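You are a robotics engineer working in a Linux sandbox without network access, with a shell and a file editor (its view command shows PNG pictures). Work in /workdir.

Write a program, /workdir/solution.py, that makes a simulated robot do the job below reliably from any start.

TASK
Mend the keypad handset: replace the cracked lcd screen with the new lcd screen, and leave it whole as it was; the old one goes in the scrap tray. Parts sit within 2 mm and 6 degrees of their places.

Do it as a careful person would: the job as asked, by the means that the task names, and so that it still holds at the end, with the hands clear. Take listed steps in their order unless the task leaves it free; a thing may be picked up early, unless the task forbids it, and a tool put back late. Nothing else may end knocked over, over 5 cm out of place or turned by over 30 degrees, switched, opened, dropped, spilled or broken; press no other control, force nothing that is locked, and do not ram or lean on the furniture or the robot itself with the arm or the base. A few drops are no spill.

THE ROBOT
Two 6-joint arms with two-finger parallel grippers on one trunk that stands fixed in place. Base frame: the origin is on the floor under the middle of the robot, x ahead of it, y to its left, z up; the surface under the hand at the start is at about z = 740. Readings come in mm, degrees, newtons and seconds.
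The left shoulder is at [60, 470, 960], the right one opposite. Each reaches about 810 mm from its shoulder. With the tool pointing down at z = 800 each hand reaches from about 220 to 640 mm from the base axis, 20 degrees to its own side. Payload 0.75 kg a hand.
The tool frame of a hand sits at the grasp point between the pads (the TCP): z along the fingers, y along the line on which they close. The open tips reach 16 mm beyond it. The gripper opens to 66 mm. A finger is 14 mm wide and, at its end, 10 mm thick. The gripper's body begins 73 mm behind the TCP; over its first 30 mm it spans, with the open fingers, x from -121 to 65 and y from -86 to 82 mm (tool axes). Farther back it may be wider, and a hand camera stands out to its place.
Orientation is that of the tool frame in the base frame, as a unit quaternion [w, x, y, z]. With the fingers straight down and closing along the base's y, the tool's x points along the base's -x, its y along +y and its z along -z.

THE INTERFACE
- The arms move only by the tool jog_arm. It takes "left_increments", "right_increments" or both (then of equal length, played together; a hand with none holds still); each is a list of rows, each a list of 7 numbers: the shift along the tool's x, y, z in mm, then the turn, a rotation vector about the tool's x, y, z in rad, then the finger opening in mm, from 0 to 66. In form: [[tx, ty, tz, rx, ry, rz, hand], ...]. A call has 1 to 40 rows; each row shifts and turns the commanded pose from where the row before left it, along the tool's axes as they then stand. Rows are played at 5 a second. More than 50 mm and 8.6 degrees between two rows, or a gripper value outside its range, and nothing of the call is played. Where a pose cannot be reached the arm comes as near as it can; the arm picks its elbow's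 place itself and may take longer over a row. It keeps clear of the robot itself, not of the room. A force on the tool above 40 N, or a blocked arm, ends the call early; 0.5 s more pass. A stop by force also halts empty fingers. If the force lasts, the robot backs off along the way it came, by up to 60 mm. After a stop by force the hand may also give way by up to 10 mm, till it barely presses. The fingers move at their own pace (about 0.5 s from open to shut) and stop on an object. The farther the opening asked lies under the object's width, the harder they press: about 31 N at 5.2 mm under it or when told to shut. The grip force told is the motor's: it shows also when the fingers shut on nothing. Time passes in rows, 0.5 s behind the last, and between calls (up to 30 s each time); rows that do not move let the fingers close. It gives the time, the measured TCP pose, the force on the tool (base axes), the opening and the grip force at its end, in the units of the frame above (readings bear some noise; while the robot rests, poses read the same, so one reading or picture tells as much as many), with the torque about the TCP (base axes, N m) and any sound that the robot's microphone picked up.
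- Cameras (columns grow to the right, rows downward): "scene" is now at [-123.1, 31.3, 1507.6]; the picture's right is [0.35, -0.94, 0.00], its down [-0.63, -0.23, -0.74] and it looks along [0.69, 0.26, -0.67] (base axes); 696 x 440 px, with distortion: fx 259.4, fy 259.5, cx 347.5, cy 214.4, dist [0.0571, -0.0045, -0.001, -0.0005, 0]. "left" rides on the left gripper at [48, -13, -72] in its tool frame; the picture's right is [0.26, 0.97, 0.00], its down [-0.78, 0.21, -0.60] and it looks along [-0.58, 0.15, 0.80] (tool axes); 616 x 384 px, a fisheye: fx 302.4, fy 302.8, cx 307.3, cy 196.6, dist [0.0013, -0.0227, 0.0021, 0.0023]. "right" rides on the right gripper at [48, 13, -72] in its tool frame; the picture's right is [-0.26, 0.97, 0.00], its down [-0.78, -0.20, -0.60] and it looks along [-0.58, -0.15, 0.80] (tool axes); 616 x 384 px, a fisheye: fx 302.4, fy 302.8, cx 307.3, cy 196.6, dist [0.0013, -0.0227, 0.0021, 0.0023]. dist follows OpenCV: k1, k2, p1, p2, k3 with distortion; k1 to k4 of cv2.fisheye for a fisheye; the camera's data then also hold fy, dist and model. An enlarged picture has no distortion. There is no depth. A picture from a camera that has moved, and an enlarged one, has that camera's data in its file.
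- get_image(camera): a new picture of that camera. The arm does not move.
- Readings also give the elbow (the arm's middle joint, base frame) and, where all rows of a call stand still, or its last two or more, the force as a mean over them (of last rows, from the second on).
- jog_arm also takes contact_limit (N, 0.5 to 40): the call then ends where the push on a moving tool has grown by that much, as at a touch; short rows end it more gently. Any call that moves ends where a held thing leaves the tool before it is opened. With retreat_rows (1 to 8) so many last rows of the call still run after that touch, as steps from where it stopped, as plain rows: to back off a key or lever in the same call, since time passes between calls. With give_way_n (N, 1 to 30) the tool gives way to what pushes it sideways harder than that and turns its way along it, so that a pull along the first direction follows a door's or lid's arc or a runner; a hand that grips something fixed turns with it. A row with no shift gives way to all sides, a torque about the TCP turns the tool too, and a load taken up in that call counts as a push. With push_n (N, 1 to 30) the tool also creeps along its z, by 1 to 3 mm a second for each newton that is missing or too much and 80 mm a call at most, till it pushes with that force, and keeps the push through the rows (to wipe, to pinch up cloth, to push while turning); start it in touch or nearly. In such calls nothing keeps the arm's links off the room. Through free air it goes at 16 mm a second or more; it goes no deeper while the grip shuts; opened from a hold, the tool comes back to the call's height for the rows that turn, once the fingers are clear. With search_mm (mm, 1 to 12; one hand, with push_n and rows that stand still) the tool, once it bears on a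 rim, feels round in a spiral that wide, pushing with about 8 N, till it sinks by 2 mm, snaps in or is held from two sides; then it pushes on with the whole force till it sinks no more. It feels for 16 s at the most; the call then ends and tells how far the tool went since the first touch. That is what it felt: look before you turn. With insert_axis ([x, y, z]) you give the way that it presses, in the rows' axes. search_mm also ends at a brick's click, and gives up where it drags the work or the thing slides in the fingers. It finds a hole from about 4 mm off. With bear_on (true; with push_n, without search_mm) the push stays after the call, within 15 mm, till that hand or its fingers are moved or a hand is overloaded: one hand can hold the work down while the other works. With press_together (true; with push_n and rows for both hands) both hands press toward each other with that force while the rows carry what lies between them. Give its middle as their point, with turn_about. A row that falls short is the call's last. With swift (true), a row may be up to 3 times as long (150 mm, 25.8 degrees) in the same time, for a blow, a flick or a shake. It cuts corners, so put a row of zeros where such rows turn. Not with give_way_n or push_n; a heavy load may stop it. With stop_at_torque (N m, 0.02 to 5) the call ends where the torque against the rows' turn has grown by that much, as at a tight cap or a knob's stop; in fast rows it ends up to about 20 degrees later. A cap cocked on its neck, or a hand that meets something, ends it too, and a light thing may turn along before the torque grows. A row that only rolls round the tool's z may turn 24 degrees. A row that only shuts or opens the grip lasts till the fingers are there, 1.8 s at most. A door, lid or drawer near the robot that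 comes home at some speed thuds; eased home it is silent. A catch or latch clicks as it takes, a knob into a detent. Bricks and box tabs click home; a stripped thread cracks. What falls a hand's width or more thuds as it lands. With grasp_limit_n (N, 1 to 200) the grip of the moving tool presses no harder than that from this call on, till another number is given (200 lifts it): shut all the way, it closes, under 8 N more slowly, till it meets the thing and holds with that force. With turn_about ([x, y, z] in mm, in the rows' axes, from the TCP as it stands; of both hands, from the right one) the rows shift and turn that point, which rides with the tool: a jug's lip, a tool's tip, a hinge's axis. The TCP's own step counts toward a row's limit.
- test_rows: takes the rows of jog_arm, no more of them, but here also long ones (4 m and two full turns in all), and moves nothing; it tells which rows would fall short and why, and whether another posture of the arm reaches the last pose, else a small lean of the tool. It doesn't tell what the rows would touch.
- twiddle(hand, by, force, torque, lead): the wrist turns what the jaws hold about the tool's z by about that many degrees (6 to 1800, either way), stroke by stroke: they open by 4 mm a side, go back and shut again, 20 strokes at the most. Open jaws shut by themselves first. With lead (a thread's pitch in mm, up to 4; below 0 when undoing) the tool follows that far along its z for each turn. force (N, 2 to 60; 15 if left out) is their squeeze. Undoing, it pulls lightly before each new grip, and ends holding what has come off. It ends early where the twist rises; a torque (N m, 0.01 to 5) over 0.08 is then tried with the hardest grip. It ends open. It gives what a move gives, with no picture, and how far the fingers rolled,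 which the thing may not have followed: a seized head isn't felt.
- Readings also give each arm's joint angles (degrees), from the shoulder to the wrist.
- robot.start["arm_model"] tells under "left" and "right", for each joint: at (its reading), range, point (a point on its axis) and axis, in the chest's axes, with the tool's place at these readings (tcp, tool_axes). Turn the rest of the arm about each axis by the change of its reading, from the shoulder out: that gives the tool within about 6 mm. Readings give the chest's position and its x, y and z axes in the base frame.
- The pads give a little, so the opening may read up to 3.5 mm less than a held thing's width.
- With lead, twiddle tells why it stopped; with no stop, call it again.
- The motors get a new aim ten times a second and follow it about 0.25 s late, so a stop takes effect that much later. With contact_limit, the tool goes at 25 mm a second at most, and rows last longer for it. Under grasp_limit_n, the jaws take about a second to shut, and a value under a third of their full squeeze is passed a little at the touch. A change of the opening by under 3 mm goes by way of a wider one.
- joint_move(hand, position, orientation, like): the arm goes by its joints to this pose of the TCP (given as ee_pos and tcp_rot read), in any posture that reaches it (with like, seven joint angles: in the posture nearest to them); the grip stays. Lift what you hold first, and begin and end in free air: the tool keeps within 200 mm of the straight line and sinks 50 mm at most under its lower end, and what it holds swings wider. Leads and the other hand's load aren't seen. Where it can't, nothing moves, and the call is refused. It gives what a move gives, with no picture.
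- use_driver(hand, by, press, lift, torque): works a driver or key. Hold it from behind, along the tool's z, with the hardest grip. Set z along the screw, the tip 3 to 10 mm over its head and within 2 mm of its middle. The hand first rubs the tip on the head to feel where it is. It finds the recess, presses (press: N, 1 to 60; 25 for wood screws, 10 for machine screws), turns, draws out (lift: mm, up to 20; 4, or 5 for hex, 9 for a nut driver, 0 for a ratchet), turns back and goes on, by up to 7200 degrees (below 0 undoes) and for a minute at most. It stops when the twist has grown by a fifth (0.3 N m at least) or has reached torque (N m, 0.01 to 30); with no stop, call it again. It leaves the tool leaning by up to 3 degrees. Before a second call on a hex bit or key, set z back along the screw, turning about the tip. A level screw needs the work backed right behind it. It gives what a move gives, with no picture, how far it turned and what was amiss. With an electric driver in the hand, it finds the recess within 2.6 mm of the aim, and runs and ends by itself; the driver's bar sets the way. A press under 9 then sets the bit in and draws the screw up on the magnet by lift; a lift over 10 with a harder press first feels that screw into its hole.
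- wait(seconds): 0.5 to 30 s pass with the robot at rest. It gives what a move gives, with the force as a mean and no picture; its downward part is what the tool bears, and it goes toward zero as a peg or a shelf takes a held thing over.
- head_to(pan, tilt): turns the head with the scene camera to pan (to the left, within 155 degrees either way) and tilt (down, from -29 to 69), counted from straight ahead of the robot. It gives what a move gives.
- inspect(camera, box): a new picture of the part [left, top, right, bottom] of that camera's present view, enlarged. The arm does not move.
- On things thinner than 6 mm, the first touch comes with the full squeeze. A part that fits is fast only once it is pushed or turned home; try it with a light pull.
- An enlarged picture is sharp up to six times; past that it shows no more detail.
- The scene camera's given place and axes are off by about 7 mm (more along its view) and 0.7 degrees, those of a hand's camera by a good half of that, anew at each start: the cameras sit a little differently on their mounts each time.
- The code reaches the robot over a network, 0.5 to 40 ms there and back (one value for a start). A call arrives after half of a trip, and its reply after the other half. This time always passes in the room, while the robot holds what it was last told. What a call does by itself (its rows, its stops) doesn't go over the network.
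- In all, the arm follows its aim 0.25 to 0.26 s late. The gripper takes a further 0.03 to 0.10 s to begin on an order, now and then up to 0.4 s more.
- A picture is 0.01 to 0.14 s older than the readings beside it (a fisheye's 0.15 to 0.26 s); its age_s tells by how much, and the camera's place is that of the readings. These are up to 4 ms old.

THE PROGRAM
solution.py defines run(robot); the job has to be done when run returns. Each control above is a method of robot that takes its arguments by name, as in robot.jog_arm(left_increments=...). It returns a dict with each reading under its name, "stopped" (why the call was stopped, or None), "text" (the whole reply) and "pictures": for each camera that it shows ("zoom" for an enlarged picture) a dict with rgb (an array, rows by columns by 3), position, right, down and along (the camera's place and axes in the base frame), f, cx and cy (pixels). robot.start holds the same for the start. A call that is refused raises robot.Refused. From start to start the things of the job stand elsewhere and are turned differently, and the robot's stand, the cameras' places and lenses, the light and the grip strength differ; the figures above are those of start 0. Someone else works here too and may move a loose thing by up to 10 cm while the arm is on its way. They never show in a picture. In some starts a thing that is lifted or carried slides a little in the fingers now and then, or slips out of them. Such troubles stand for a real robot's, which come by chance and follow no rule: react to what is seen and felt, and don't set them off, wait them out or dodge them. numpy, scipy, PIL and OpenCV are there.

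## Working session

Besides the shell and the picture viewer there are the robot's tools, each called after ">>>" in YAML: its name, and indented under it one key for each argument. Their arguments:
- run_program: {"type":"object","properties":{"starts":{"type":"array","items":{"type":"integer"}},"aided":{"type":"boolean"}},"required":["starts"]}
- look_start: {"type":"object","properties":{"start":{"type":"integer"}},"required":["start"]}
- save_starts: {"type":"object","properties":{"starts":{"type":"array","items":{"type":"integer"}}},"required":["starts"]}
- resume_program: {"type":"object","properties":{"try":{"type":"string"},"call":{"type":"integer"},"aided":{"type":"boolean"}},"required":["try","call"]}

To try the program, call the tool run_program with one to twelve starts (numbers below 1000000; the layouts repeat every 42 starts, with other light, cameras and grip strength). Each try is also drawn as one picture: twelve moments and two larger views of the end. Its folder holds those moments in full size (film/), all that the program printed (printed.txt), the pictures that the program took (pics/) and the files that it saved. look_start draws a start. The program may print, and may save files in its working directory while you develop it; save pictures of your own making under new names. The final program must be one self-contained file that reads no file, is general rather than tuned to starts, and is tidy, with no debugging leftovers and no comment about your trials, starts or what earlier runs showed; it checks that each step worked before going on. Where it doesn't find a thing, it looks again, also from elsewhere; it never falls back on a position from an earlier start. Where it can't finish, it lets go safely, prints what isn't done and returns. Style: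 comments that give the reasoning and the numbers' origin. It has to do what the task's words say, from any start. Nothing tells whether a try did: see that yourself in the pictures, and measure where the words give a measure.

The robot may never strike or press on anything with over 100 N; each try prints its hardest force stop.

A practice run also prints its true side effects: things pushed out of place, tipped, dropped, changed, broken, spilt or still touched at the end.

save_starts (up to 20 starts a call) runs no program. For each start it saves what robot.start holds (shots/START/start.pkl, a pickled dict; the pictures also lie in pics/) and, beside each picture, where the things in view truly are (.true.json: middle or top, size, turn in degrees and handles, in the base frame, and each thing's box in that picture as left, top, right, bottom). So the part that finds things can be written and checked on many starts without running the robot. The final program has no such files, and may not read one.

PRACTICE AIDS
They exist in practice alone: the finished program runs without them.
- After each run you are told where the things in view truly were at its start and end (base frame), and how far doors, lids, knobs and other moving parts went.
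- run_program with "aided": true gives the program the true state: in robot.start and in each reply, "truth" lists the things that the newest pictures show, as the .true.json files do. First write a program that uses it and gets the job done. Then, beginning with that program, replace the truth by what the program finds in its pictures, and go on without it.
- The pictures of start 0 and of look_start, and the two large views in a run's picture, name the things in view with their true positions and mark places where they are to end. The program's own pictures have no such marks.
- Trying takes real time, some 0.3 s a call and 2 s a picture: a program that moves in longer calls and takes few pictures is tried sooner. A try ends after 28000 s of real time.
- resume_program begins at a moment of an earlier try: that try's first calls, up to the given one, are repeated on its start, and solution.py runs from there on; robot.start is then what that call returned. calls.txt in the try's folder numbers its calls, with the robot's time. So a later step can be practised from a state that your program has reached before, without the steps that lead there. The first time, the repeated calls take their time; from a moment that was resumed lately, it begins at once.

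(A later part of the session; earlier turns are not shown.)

>>> run_program:
  starts: [20,21,22,23,24,25,26,27,28,29]
  aided: false

```text
start 20: the program ran to its end; ended at 367 s after 232 calls; force stops 0; side effects: none; picture: runs/056_start20/film.png
truly, at the start (base frame, mm): new lcd screen middle [450.0, -269.0, 755.0], turned -86.0 degrees; keypad phone middle [415.0, -100.0, 767.0], turned -90.0 degrees; keypad middle [387.0, -100.0, 774.0], turned -90.0 degrees; phone front middle [415.0, -100.0, 772.0], turned -90.0 degrees; cracked lcd screen middle [439.0, -100.0, 772.0], turned -90.0 degrees; scrap top [458.0, 106.0, 744.0], turned -73.0 degrees; scrap tray middle [458.0, 106.0, 751.0], turned -73.0 degrees; spare screen board middle [496.0, -293.0, 750.0], turned -86.0 degrees; phone holder middle [415.0, -100.0, 753.0], turned -90.0 degrees; replacement screen middle [355.0, -583.0, 754.0], turned -90.0 degrees; pressure plate middle [515.0, -583.0, 757.0], turned -90.0 degrees
truly, at the end (base frame, mm): new lcd screen middle [439.0, -100.0, 772.0], turned -90.0 degrees; keypad phone middle [415.0, -100.0, 767.0], turned -90.0 degrees; keypad middle [387.0, -100.0, 774.0], turned -90.0 degrees; screen bezel middle [439.0, -100.0, 773.0], turned -90.0 degrees; phone front middle [415.0, -100.0, 772.0], turned -90.0 degrees; cracked lcd screen middle [458.0, 105.0, 746.0], turned -36.0 degrees; scrap top [458.0, 106.0, 744.0], turned -73.0 degrees; folded blue t-shirt middle [455.0, 496.0, 769.0], turned -89.0 degrees; spare screen board middle [496.0, -293.0, 750.0], turned -86.0 degrees; folded blue t-shirt middle [461.0, 488.0, 749.0], turned -91.0 degrees; phone holder middle [415.0, -100.0, 753.0], turned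 -90.0 degrees; replacement screen middle [355.0, -583.0, 754.0], turned -90.0 degrees; scrap tray middle [458.0, 106.0, 751.0], turned -73.0 degrees; pressure plate middle [515.0, -583.0, 757.0], turned -90.0 degrees; purple phone middle [355.0, -675.0, 757.0], turned -90.0 degrees
Done: the new screen is in, bezel and front are latched, and the cracked screen lies in the tray.

start 21: the program ran to its end; ended at 320 s after 185 calls; force stops 0; side effects: none; picture: runs/056_start21/film.png
truly, at the start (base frame, mm): new lcd screen middle [374.0, -313.0, 755.0], turned -66.0 degrees; keypad phone middle [365.0, -150.0, 767.0], turned -90.0 degrees; keypad middle [337.0, -150.0, 774.0], turned -90.0 degrees; screen bezel middle [389.0, -150.0, 773.0], turned -90.0 degrees; phone front middle [365.0, -150.0, 772.0], turned -90.0 degrees; cracked lcd screen middle [389.0, -150.0, 772.0], turned -90.0 degrees; scrap top [379.0, 8.0, 744.0], turned -116.0 degrees; scrap tray middle [379.0, 8.0, 751.0], turned -116.0 degrees; spare screen board middle [426.0, -321.0, 750.0], turned -66.0 degrees; phone holder middle [365.0, -150.0, 753.0], turned -90.0 degrees; replacement screen middle [305.0, -633.0, 754.0], turned -90.0 degrees; keypad phone leaflet middle [712.0, -86.0, 873.0], turned -90.0 degrees; pressure plate middle [465.0, -633.0, 757.0], turned -90.0 degrees; purple phone middle [305.0, -725.0, 757.0], turned -90.0 degrees; phone board middle [385.0, -725.0, 746.0], turned -90.0 degrees
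truly, at the end (base frame, mm): new lcd screen middle [389.0, -150.0, 772.0], turned -90.0 degrees; keypad phone middle [365.0, -150.0, 767.0], turned -90.0 degrees; keypad middle [337.0, -150.0, 774.0], turned -90.0 degrees; screen bezel middle [389.0, -150.0, 773.0], turned -91.0 degrees; phone front middle [365.0, -150.0, 772.0], turned -90.0 degrees; cracked lcd screen middle [381.0, 11.0, 746.0], turned -32.0 degrees; scrap top [379.0, 8.0, 744.0], turned -117.0 degrees; folded blue t-shirt middle [405.0, 446.0, 769.0], turned -89.0 degrees; spare screen board middle [426.0, -321.0, 750.0], turned -66.0 degrees; folded blue t-shirt middle [411.0, 438.0, 749.0], turned -91.0 degrees; phone holder middle [365.0, -150.0, 753.0], turned -90.0 degrees; replacement screen middle [305.0, -633.0, 754.0], turned -90.0 degrees; scrap tray middle [379.0, 8.0, 751.0], turned -117.0 degrees; pressure plate middle [465.0, -633.0, 757.0], turned -90.0 degrees
Done: the new screen is in, bezel and front are latched, and the cracked screen lies in the tray.

start 22: the program ran to its end; ended at 315 s after 181 calls; force stops 0; side effects: none; picture: runs/056_start22/film.png
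truly, at the start (base frame, mm): new lcd screen middle [456.0, -214.0, 755.0], turned -110.0 degrees; keypad phone middle [465.0, -100.0, 767.0], turned -90.0 degrees; keypad middle [437.0, -100.0, 774.0], turned -90.0 degrees; phone front middle [465.0, -100.0, 772.0], turned -90.0 degrees; cracked lcd screen middle [489.0, -100.0, 772.0], turned -90.0 degrees; scrap top [494.0, 73.0, 744.0], turned -120.0 degrees; spare screen board middle [488.0, -256.0, 750.0], turned -110.0 degrees; phone holder middle [465.0, -100.0, 753.0], turned -90.0 degrees; scrap tray middle [494.0, 73.0, 751.0], turned -120.0 degrees; replacement screen middle [405.0, -583.0, 754.0], turned -90.0 degrees; pressure plate middle [565.0, -583.0, 757.0], turned -90.0 degrees
truly, at the end (base frame, mm): new lcd screen middle [489.0, -100.0, 772.0], turned -90.0 degrees; keypad phone middle [465.0, -100.0, 767.0], turned -90.0 degrees; keypad middle [437.0, -100.0, 774.0], turned -90.0 degrees; screen bezel middle [489.0, -100.0, 773.0], turned -90.0 degrees; phone front middle [465.0, -100.0, 772.0], turned -90.0 degrees; cracked lcd screen middle [491.0, 71.0, 746.0], turned -35.0 degrees; scrap top [494.0, 73.0, 744.0], turned -120.0 degrees; spare screen board middle [488.0, -256.0, 750.0], turned -110.0 degrees; folded blue t-shirt middle [505.0, 496.0, 769.0], turned -89.0 degrees; folded blue t-shirt middle [511.0, 488.0, 749.0], turned -91.0 degrees; replacement screen middle [405.0, -583.0, 754.0], turned -90.0 degrees; phone holder middle [465.0, -100.0, 753.0], turned -90.0 degrees; scrap tray middle [494.0, 73.0, 751.0], turned -120.0 degrees; purple phone middle [405.0, -675.0, 757.0], turned -90.0 degrees; pressure plate middle [565.0, -583.0, 757.0], turned -90.0 degrees
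Done: the new screen is in, bezel and front are latched, and the cracked screen lies in the tray.

start 23: the program ran to its end; ended at 369 s after 209 calls; force stops 0; side effects: none; picture: runs/056_start23/film.png
truly, at the start (base frame, mm): new lcd screen middle [414.0, -117.0, 755.0], turned -95.0 degrees; keypad phone middle [415.0, 50.0, 767.0], turned -90.0 degrees; keypad middle [387.0, 50.0, 774.0], turned -90.0 degrees; screen bezel middle [439.0, 50.0, 773.0], turned -90.0 degrees; phone front middle [415.0, 50.0, 772.0], turned -90.0 degrees; cracked lcd screen middle [439.0, 50.0, 772.0], turned -90.0 degrees; scrap top [378.0, 256.0, 744.0], turned -94.0 degrees; spare screen board middle [456.0, -149.0, 750.0], turned -95.0 degrees; scrap tray middle [378.0, 256.0, 751.0], turned -94.0 degrees; phone holder middle [415.0, 50.0, 753.0], turned -90.0 degrees; replacement screen middle [355.0, -433.0, 754.0], turned -90.0 degrees; pressure plate middle [515.0, -433.0, 757.0], turned -90.0 degrees; folded blue t-shirt middle [455.0, 646.0, 769.0], turned -89.0 degrees; folded blue t-shirt middle [461.0, 638.0, 749.0], turned -91.0 degrees; keypad phone leaflet middle [762.0, -12.0, 873.0], turned -89.0 degrees; purple phone middle [355.0, -525.0, 757.0], turned -90.0 degrees
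truly, at the end (base frame, mm): new lcd screen middle [439.0, 50.0, 772.0], turned -90.0 degrees; keypad phone middle [415.0, 50.0, 767.0], turned -90.0 degrees; keypad middle [387.0, 50.0, 774.0], turned -90.0 degrees; screen bezel middle [439.0, 50.0, 773.0], turned -90.0 degrees; phone front middle [415.0, 50.0, 772.0], turned -90.0 degrees; cracked lcd screen middle [378.0, 257.0, 746.0], turned -123.0 degrees; scrap top [378.0, 256.0, 744.0], turned -94.0 degrees; scrap tray middle [378.0, 256.0, 751.0], turned -94.0 degrees; replacement screen middle [355.0, -433.0, 754.0], turned -90.0 degrees; purple phone middle [355.0, -525.0, 757.0], turned -90.0 degrees; pressure plate middle [515.0, -433.0, 757.0], turned -90.0 degrees; phone board middle [435.0, -525.0, 746.0], turned -90.0 degrees; spare screen board middle [456.0, -149.0, 750.0], turned -95.0 degrees; foam pad middle [515.0, -525.0, 755.0], turned -90.0 degrees; bed pad middle [355.0, -617.0, 755.0], turned -90.0 degrees; phone holder middle [415.0, 50.0, 753.0], turned -90.0 degrees
Done: the new screen is in, bezel and front are latched, and the cracked screen lies in the tray.

start 24: the program ran to its end; ended at 444 s after 265 calls; force stops 0; side effects: none; picture: runs/056_start24/film.png
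truly, at the start (base frame, mm): new lcd screen middle [354.0, -225.0, 755.0], turned -89.0 degrees; keypad phone middle [415.0, -50.0, 767.0], turned -90.0 degrees; keypad middle [387.0, -50.0, 774.0], turned -90.0 degrees; phone front middle [415.0, -50.0, 772.0], turned -90.0 degrees; cracked lcd screen middle [439.0, -50.0, 772.0], turned -90.0 degrees; scrap top [397.0, 149.0, 744.0], turned -79.0 degrees; spare screen board middle [398.0, -252.0, 750.0], turned -89.0 degrees; phone holder middle [415.0, -50.0, 753.0], turned -90.0 degrees; scrap tray middle [397.0, 149.0, 751.0], turned -79.0 degrees; replacement screen middle [355.0, -533.0, 754.0], turned -90.0 degrees; keypad phone leaflet middle [710.0, -87.0, 873.0], turned -83.0 degrees; pressure plate middle [515.0, -533.0, 757.0], turned -90.0 degrees
truly, at the end (base frame, mm): new lcd screen middle [439.0, -50.0, 772.0], turned -90.0 degrees; keypad phone middle [415.0, -50.0, 767.0], turned -90.0 degrees; keypad middle [387.0, -50.0, 774.0], turned -90.0 degrees; screen bezel middle [439.0, -50.0, 773.0], turned -89.0 degrees; phone front middle [415.0, -50.0, 772.0], turned -90.0 degrees; cracked lcd screen middle [413.0, 136.0, 746.0], turned -27.0 degrees; scrap top [404.0, 146.0, 744.0], turned -80.0 degrees; spare screen board middle [398.0, -252.0, 750.0], turned -89.0 degrees; replacement screen middle [355.0, -533.0, 754.0], turned -90.0 degrees; scrap tray middle [404.0, 146.0, 751.0], turned -80.0 degrees; folded blue t-shirt middle [455.0, 546.0, 769.0], turned -89.0 degrees; folded blue t-shirt middle [461.0, 538.0, 749.0], turned -91.0 degrees; pressure plate middle [515.0, -533.0, 757.0], turned -90.0 degrees; purple phone middle [355.0, -625.0, 757.0], turned -90.0 degrees; phone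 holder middle [415.0, -50.0, 753.0], turned -90.0 degrees; phone board middle [435.0, -625.0, 746.0], turned -90.0 degrees
Trying again, because the bezel has come loose under the front.
Done: the new screen is in, bezel and front are latched, and the cracked screen lies in the tray.

start 25: the program ran to its end; ended at 356 s after 201 calls; force stops 0; side effects: none; picture: runs/056_start25/film.png
truly, at the start (base frame, mm): new lcd screen middle [367.0, -140.0, 755.0], turned -76.0 degrees; keypad phone middle [415.0, 0.0, 767.0], turned -90.0 degrees; keypad middle [387.0, 0.0, 774.0], turned -90.0 degrees; phone front middle [415.0, 0.0, 772.0], turned -90.0 degrees; cracked lcd screen middle [439.0, 0.0, 772.0], turned -90.0 degrees; scrap top [408.0, 214.0, 744.0], turned -129.0 degrees; spare screen board middle [417.0, -156.0, 750.0], turned -76.0 degrees; phone holder middle [415.0, 0.0, 753.0], turned -90.0 degrees; keypad phone leaflet middle [669.0, -129.0, 873.0], turned -92.0 degrees; scrap tray middle [408.0, 214.0, 751.0], turned -129.0 degrees; replacement screen middle [355.0, -483.0, 754.0], turned -90.0 degrees; pressure plate middle [515.0, -483.0, 757.0], turned -90.0 degrees
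truly, at the end (base frame, mm): new lcd screen middle [439.0, 0.0, 772.0], turned -90.0 degrees; keypad phone middle [415.0, 0.0, 767.0], turned -90.0 degrees; keypad middle [387.0, 0.0, 774.0], turned -90.0 degrees; screen bezel middle [439.0, 0.0, 773.0], turned -90.0 degrees; phone front middle [415.0, 0.0, 772.0], turned -90.0 degrees; cracked lcd screen middle [408.0, 215.0, 746.0], turned -122.0 degrees; scrap top [408.0, 214.0, 744.0], turned -129.0 degrees; replacement screen middle [355.0, -483.0, 754.0], turned -90.0 degrees; scrap tray middle [408.0, 214.0, 751.0], turned -129.0 degrees; spare screen board middle [417.0, -156.0, 750.0], turned -76.0 degrees; purple phone middle [355.0, -575.0, 757.0], turned -90.0 degrees; pressure plate middle [515.0, -483.0, 757.0], turned -90.0 degrees; phone board middle [435.0, -575.0, 746.0], turned -90.0 degrees; folded blue t-shirt middle [455.0, 596.0, 769.0], turned -89.0 degrees; folded blue t-shirt middle [461.0, 588.0, 749.0], turned -91.0 degrees; foam pad middle [515.0, -575.0, 755.0], turned -90.0 degrees
Trying again, because the right arm was stopped: stopped in row 9 (right hand): the held thing left the tool; the commanded pose is now the measured one.
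Done: the new screen is in, bezel and front are latched, and the cracked screen lies in the tray.

start 26: the program ran to its end; ended at 359 s after 210 calls; force stops 0; side effects: none; picture: runs/056_start26/film.png
truly, at the start (base frame, mm): new lcd screen middle [316.0, -201.0, 755.0], turned -85.0 degrees; keypad phone middle [415.0, -50.0, 767.0], turned -90.0 degrees; keypad middle [387.0, -50.0, 774.0], turned -90.0 degrees; phone front middle [415.0, -50.0, 772.0], turned -90.0 degrees; cracked lcd screen middle [439.0, -50.0, 772.0], turned -90.0 degrees; scrap top [415.0, 73.0, 744.0], turned -96.0 degrees; scrap tray middle [415.0, 73.0, 751.0], turned -96.0 degrees; phone holder middle [415.0, -50.0, 753.0], turned -90.0 degrees; spare screen board middle [363.0, -225.0, 750.0], turned -85.0 degrees; replacement screen middle [355.0, -533.0, 754.0], turned -90.0 degrees
truly, at the end (base frame, mm): new lcd screen middle [439.0, -50.0, 772.0], turned -90.0 degrees; keypad phone middle [415.0, -50.0, 767.0], turned -90.0 degrees; keypad middle [387.0, -50.0, 774.0], turned -90.0 degrees; screen bezel middle [439.0, -50.0, 773.0], turned -90.0 degrees; phone front middle [415.0, -50.0, 772.0], turned -90.0 degrees; cracked lcd screen middle [415.0, 72.0, 746.0], turned -35.0 degrees; scrap top [415.0, 73.0, 744.0], turned -96.0 degrees; spare screen board middle [363.0, -225.0, 750.0], turned -85.0 degrees; replacement screen middle [355.0, -533.0, 754.0], turned -90.0 degrees; folded blue t-shirt middle [455.0, 546.0, 769.0], turned -89.0 degrees; folded blue t-shirt middle [461.0, 538.0, 749.0], turned -91.0 degrees; scrap tray middle [415.0, 73.0, 751.0], turned -96.0 degrees; pressure plate middle [515.0, -533.0, 757.0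], turned -90.0 degrees; purple phone middle [355.0, -625.0, 757.0], turned -90.0 degrees; phone holder middle [415.0, -50.0, 753.0], turned -90.0 degrees; phone board middle [435.0, -625.0, 746.0], turned -90.0 degrees
Done: the new screen is in, bezel and front are latched, and the cracked screen lies in the tray.

start 27: the program ran to its end; ended at 445 s after 249 calls; force stops 0; side effects: none; picture: runs/056_start27/film.png
truly, at the start (base frame, mm): new lcd screen middle [485.0, -185.0, 755.0], turned -108.0 degrees; keypad middle [437.0, -50.0, 774.0], turned -90.0 degrees; phone front middle [465.0, -50.0, 772.0], turned -90.0 degrees; cracked lcd screen middle [489.0, -50.0, 772.0], turned -90.0 degrees; scrap top [474.0, 146.0, 744.0], turned -116.0 degrees; scrap tray middle [474.0, 146.0, 751.0], turned -116.0 degrees; spare screen board middle [518.0, -225.0, 750.0], turned -108.0 degrees; phone holder middle [465.0, -50.0, 753.0], turned -90.0 degrees; replacement screen middle [405.0, -533.0, 754.0], turned -90.0 degrees; pressure plate middle [565.0, -533.0, 757.0], turned -90.0 degrees
truly, at the end (base frame, mm): new lcd screen middle [489.0, -50.0, 772.0], turned -90.0 degrees; keypad phone middle [465.0, -50.0, 767.0], turned -90.0 degrees; keypad middle [437.0, -50.0, 774.0], turned -90.0 degrees; screen bezel middle [489.0, -50.0, 773.0], turned -90.0 degrees; phone front middle [465.0, -50.0, 772.0], turned -90.0 degrees; cracked lcd screen middle [467.0, 136.0, 746.0], turned -32.0 degrees; scrap top [474.0, 146.0, 744.0], turned -116.0 degrees; replacement screen middle [405.0, -533.0, 754.0], turned -90.0 degrees; spare screen board middle [518.0, -225.0, 750.0], turned -108.0 degrees; scrap tray middle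 [474.0, 146.0, 751.0], turned -116.0 degrees; folded blue t-shirt middle [505.0, 546.0, 769.0], turned -89.0 degrees; folded blue t-shirt middle [511.0, 538.0, 749.0], turned -91.0 degrees; purple phone middle [405.0, -625.0, 757.0], turned -90.0 degrees; phone holder middle [465.0, -50.0, 753.0], turned -90.0 degrees; pressure plate middle [565.0, -533.0, 757.0], turned -90.0 degrees; phone board middle [485.0, -625.0, 746.0], turned -90.0 degrees
Trying again, because the right arm was stopped: stopped in row 8 (right hand): the held thing left the tool; the commanded pose is now the measured one.
Done: the new screen is in, bezel and front are latched, and the cracked screen lies in the tray.

start 28: the program ran to its end; ended at 436 s after 243 calls; force stops 0; side effects: none; picture: runs/056_start28/film.png
truly, at the start (base frame, mm): new lcd screen middle [407.0, -229.0, 755.0], turned -90.0 degrees; keypad phone middle [365.0, -100.0, 767.0], turned -90.0 degrees; keypad middle [337.0, -100.0, 774.0], turned -90.0 degrees; phone front middle [365.0, -100.0, 772.0], turned -90.0 degrees; cracked lcd screen middle [389.0, -100.0, 772.0], turned -90.0 degrees; scrap top [335.0, 52.0, 744.0], turned -120.0 degrees; scrap tray middle [335.0, 52.0, 751.0], turned -120.0 degrees; phone holder middle [365.0, -100.0, 753.0], turned -90.0 degrees; spare screen board middle [451.0, -257.0, 750.0], turned -90.0 degrees; keypad phone leaflet middle [732.0, 14.0, 873.0], turned -87.0 degrees
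truly, at the end (base frame, mm): new lcd screen middle [389.0, -100.0, 772.0], turned -90.0 degrees; keypad phone middle [365.0, -100.0, 767.0], turned -90.0 degrees; keypad middle [337.0, -100.0, 774.0], turned -90.0 degrees; screen bezel middle [389.0, -100.0, 773.0], turned -90.0 degrees; phone front middle [365.0, -100.0, 772.0], turned -90.0 degrees; cracked lcd screen middle [334.0, 52.0, 746.0], turned -147.0 degrees; scrap top [335.0, 52.0, 744.0], turned -121.0 degrees; folded blue t-shirt middle [405.0, 496.0, 769.0], turned -89.0 degrees; spare screen board middle [451.0, -257.0, 750.0], turned -90.0 degrees; folded blue t-shirt middle [411.0, 488.0, 749.0], turned -91.0 degrees; phone holder middle [365.0, -100.0, 753.0], turned -90.0 degrees; replacement screen middle [305.0, -583.0, 754.0], turned -90.0 degrees; scrap tray middle [335.0, 52.0, 751.0], turned -121.0 degrees; pressure plate middle [465.0, -583.0, 757.0], turned -90.0 degrees; purple phone middle [305.0, -675.0, 757.0], turned -90.0 degrees; phone board middle [385.0, -675.0, 746.0], turned -90.0 degrees
Trying again, because the right arm was stopped: stopped in row 11 (right hand): the held thing left the tool; the commanded pose is now the measured one.
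Done: the new screen is in, bezel and front are latched, and the cracked screen lies in the tray.

start 29: the program ran to its end; ended at 353 s after 201 calls; force stops 0; side effects: none; picture: runs/056_start29/film.png
truly, at the start (base frame, mm): new lcd screen middle [463.0, -306.0, 755.0], turned -60.0 degrees; keypad phone middle [465.0, -150.0, 767.0], turned -90.0 degrees; keypad middle [437.0, -150.0, 774.0], turned -90.0 degrees; phone front middle [465.0, -150.0, 772.0], turned -90.0 degrees; cracked lcd screen middle [489.0, -150.0, 772.0], turned -90.0 degrees; scrap top [458.0, 63.0, 744.0], turned -113.0 degrees; scrap tray middle [458.0, 63.0, 751.0], turned -113.0 degrees; spare screen board middle [515.0, -309.0, 750.0], turned -60.0 degrees; phone holder middle [465.0, -150.0, 753.0], turned -90.0 degrees; replacement screen middle [405.0, -633.0, 754.0], turned -90.0 degrees; pressure plate middle [565.0, -633.0, 757.0], turned -90.0 degrees; keypad phone leaflet middle [737.0, -58.0, 873.0], turned -91.0 degrees; purple phone middle [405.0, -725.0, 757.0], turned -90.0 degrees; phone board middle [485.0, -725.0, 746.0], turned -90.0 degrees
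truly, at the end (base frame, mm): new lcd screen middle [489.0, -150.0, 772.0], turned -90.0 degrees; keypad phone middle [465.0, -150.0, 767.0], turned -90.0 degrees; keypad middle [437.0, -150.0, 774.0], turned -90.0 degrees; screen bezel middle [489.0, -150.0, 773.0], turned -90.0 degrees; phone front middle [465.0, -150.0, 772.0], turned -90.0 degrees; cracked lcd screen middle [458.0, 67.0, 746.0], turned -33.0 degrees; scrap top [458.0, 63.0, 744.0], turned -113.0 degrees; folded blue t-shirt middle [505.0, 446.0, 769.0], turned -89.0 degrees; spare screen board middle [515.0, -309.0, 750.0], turned -60.0 degrees; folded blue t-shirt middle [511.0, 438.0, 749.0], turned -91.0 degrees; phone holder middle [465.0, -150.0, 753.0], turned -90.0 degrees; scrap tray middle [458.0, 63.0, 751.0], turned -113.0 degrees; replacement screen middle [405.0, -633.0, 754.0], turned -90.0 degrees
Done: the new screen is in, bezel and front are latched, and the cracked screen lies in the tray.
```

View /workdir/runs/056_start24/film.png

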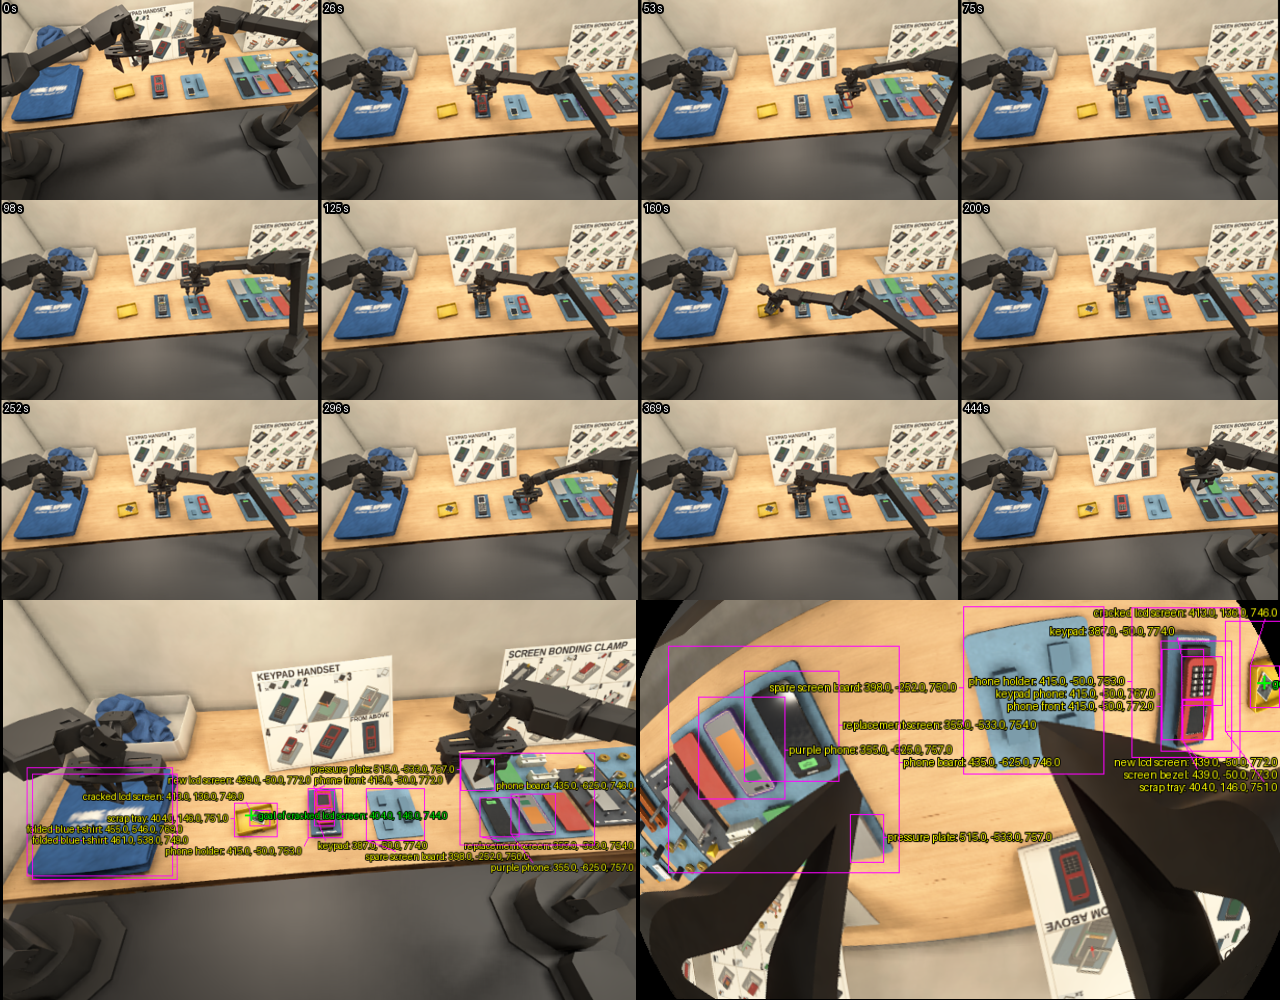

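View /workdir/runs/056_start27/film.png

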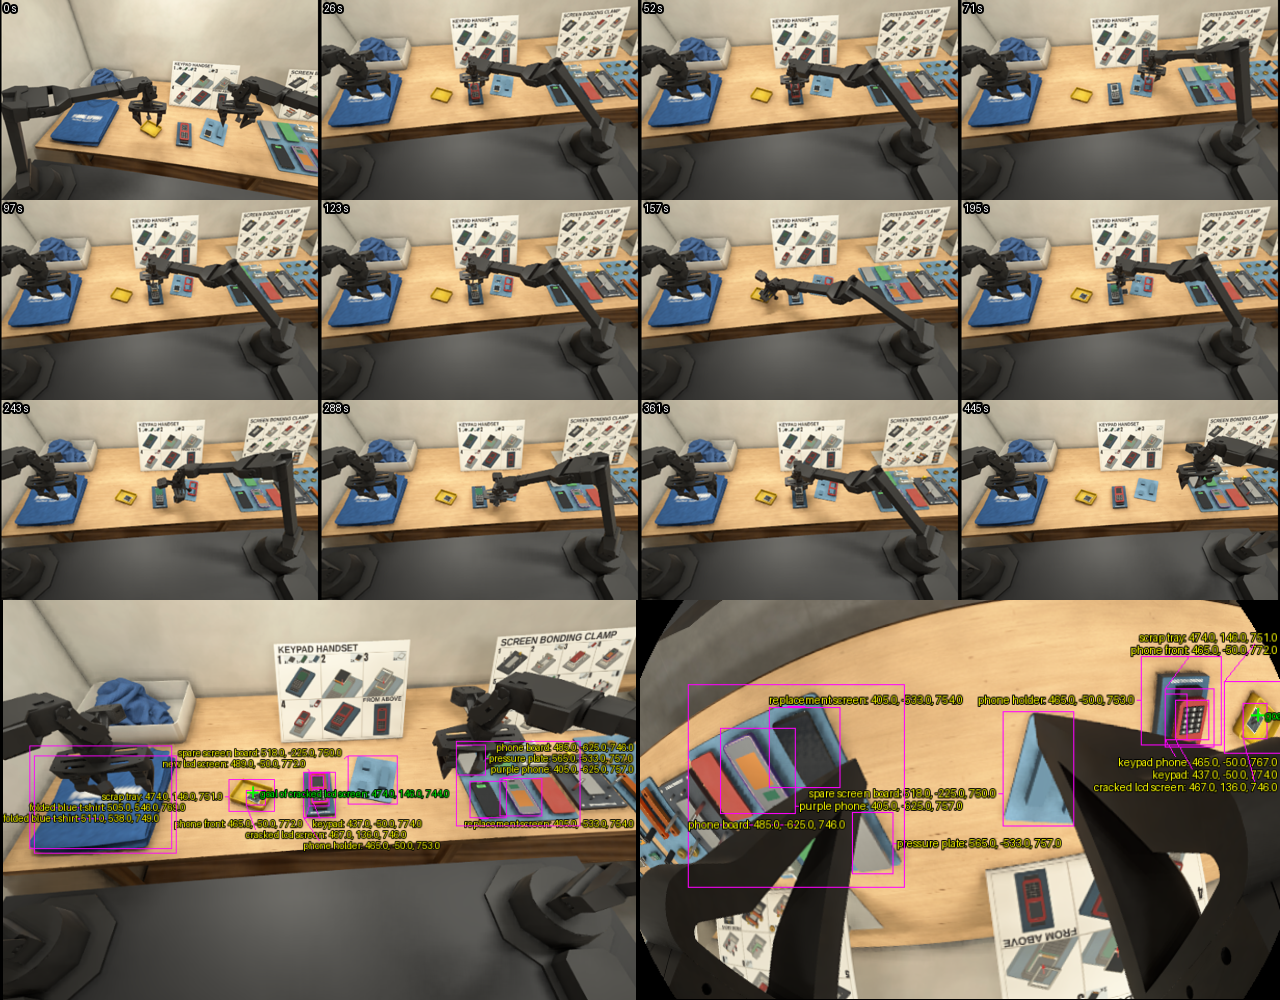

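```bash
cd /workdir/runs; ls 056_start24 056_start24/film; for s in 20 21 22 23 24 25 26 27 28 29; do echo "== $s"; cat 056_start$s/printed.txt; done; head -20 056_start25/calls.txt
```

```text
056_start24:
calls.txt
film
film.png
pics
printed.txt
solution.py

056_start24/film:
00_0s.png
01_26s.png
02_53s.png
03_75s.png
04_98s.png
05_125s.png
06_160s.png
07_200s.png
08_252s.png
09_296s.png
10_369s.png
11_444s.png
== 20
Done: the new screen is in, bezel and front are latched, and the cracked screen lies in the tray.
== 21
Done: the new screen is in, bezel and front are latched, and the cracked screen lies in the tray.
== 22
Done: the new screen is in, bezel and front are latched, and the cracked screen lies in the tray.
== 23
Done: the new screen is in, bezel and front are latched, and the cracked screen lies in the tray.
== 24
Trying again, because the bezel has come loose under the front.
Done: the new screen is in, bezel and front are latched, and the cracked screen lies in the tray.
== 25
Trying again, because the right arm was stopped: stopped in row 9 (right hand): the held thing left the tool; the commanded pose is now the measured one.
Done: the new screen is in, bezel and front are latched, and the cracked screen lies in the tray.
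== 26
Done: the new screen is in, bezel and front are latched, and the cracked screen lies in the tray.
== 27
Trying again, because the right arm was stopped: stopped in row 8 (right hand): the held thing left the tool; the commanded pose is now the measured one.
Done: the new screen is in, bezel and front are latched, and the cracked screen lies in the tray.
== 28
Trying again, because the right arm was stopped: stopped in row 11 (right hand): the held thing left the tool; the commanded pose is now the measured one.
Done: the new screen is in, bezel and front are latched, and the cracked screen lies in the tray.
== 29
Done: the new screen is in, bezel and front are latched, and the cracked screen lies in the tray.
1 3.0 s jog_arm
2 3.7 s joint_move
3 6.9 s jog_arm
4 7.7 s joint_move
5 8.9 s head_to
6 8.9 s inspect
7 11.1 s jog_arm
8 11.2 s inspect
9 12.5 s jog_arm
10 12.6 s inspect
11 17.6 s jog_arm
12 17.6 s inspect
13 20.3 s jog_arm
14 20.4 s inspect
15 23.7 s jog_arm
16 23.8 s inspect
17 27.1 s jog_arm
18 27.1 s inspect
19 29.2 s jog_arm
20 32.1 s jog_arm
```

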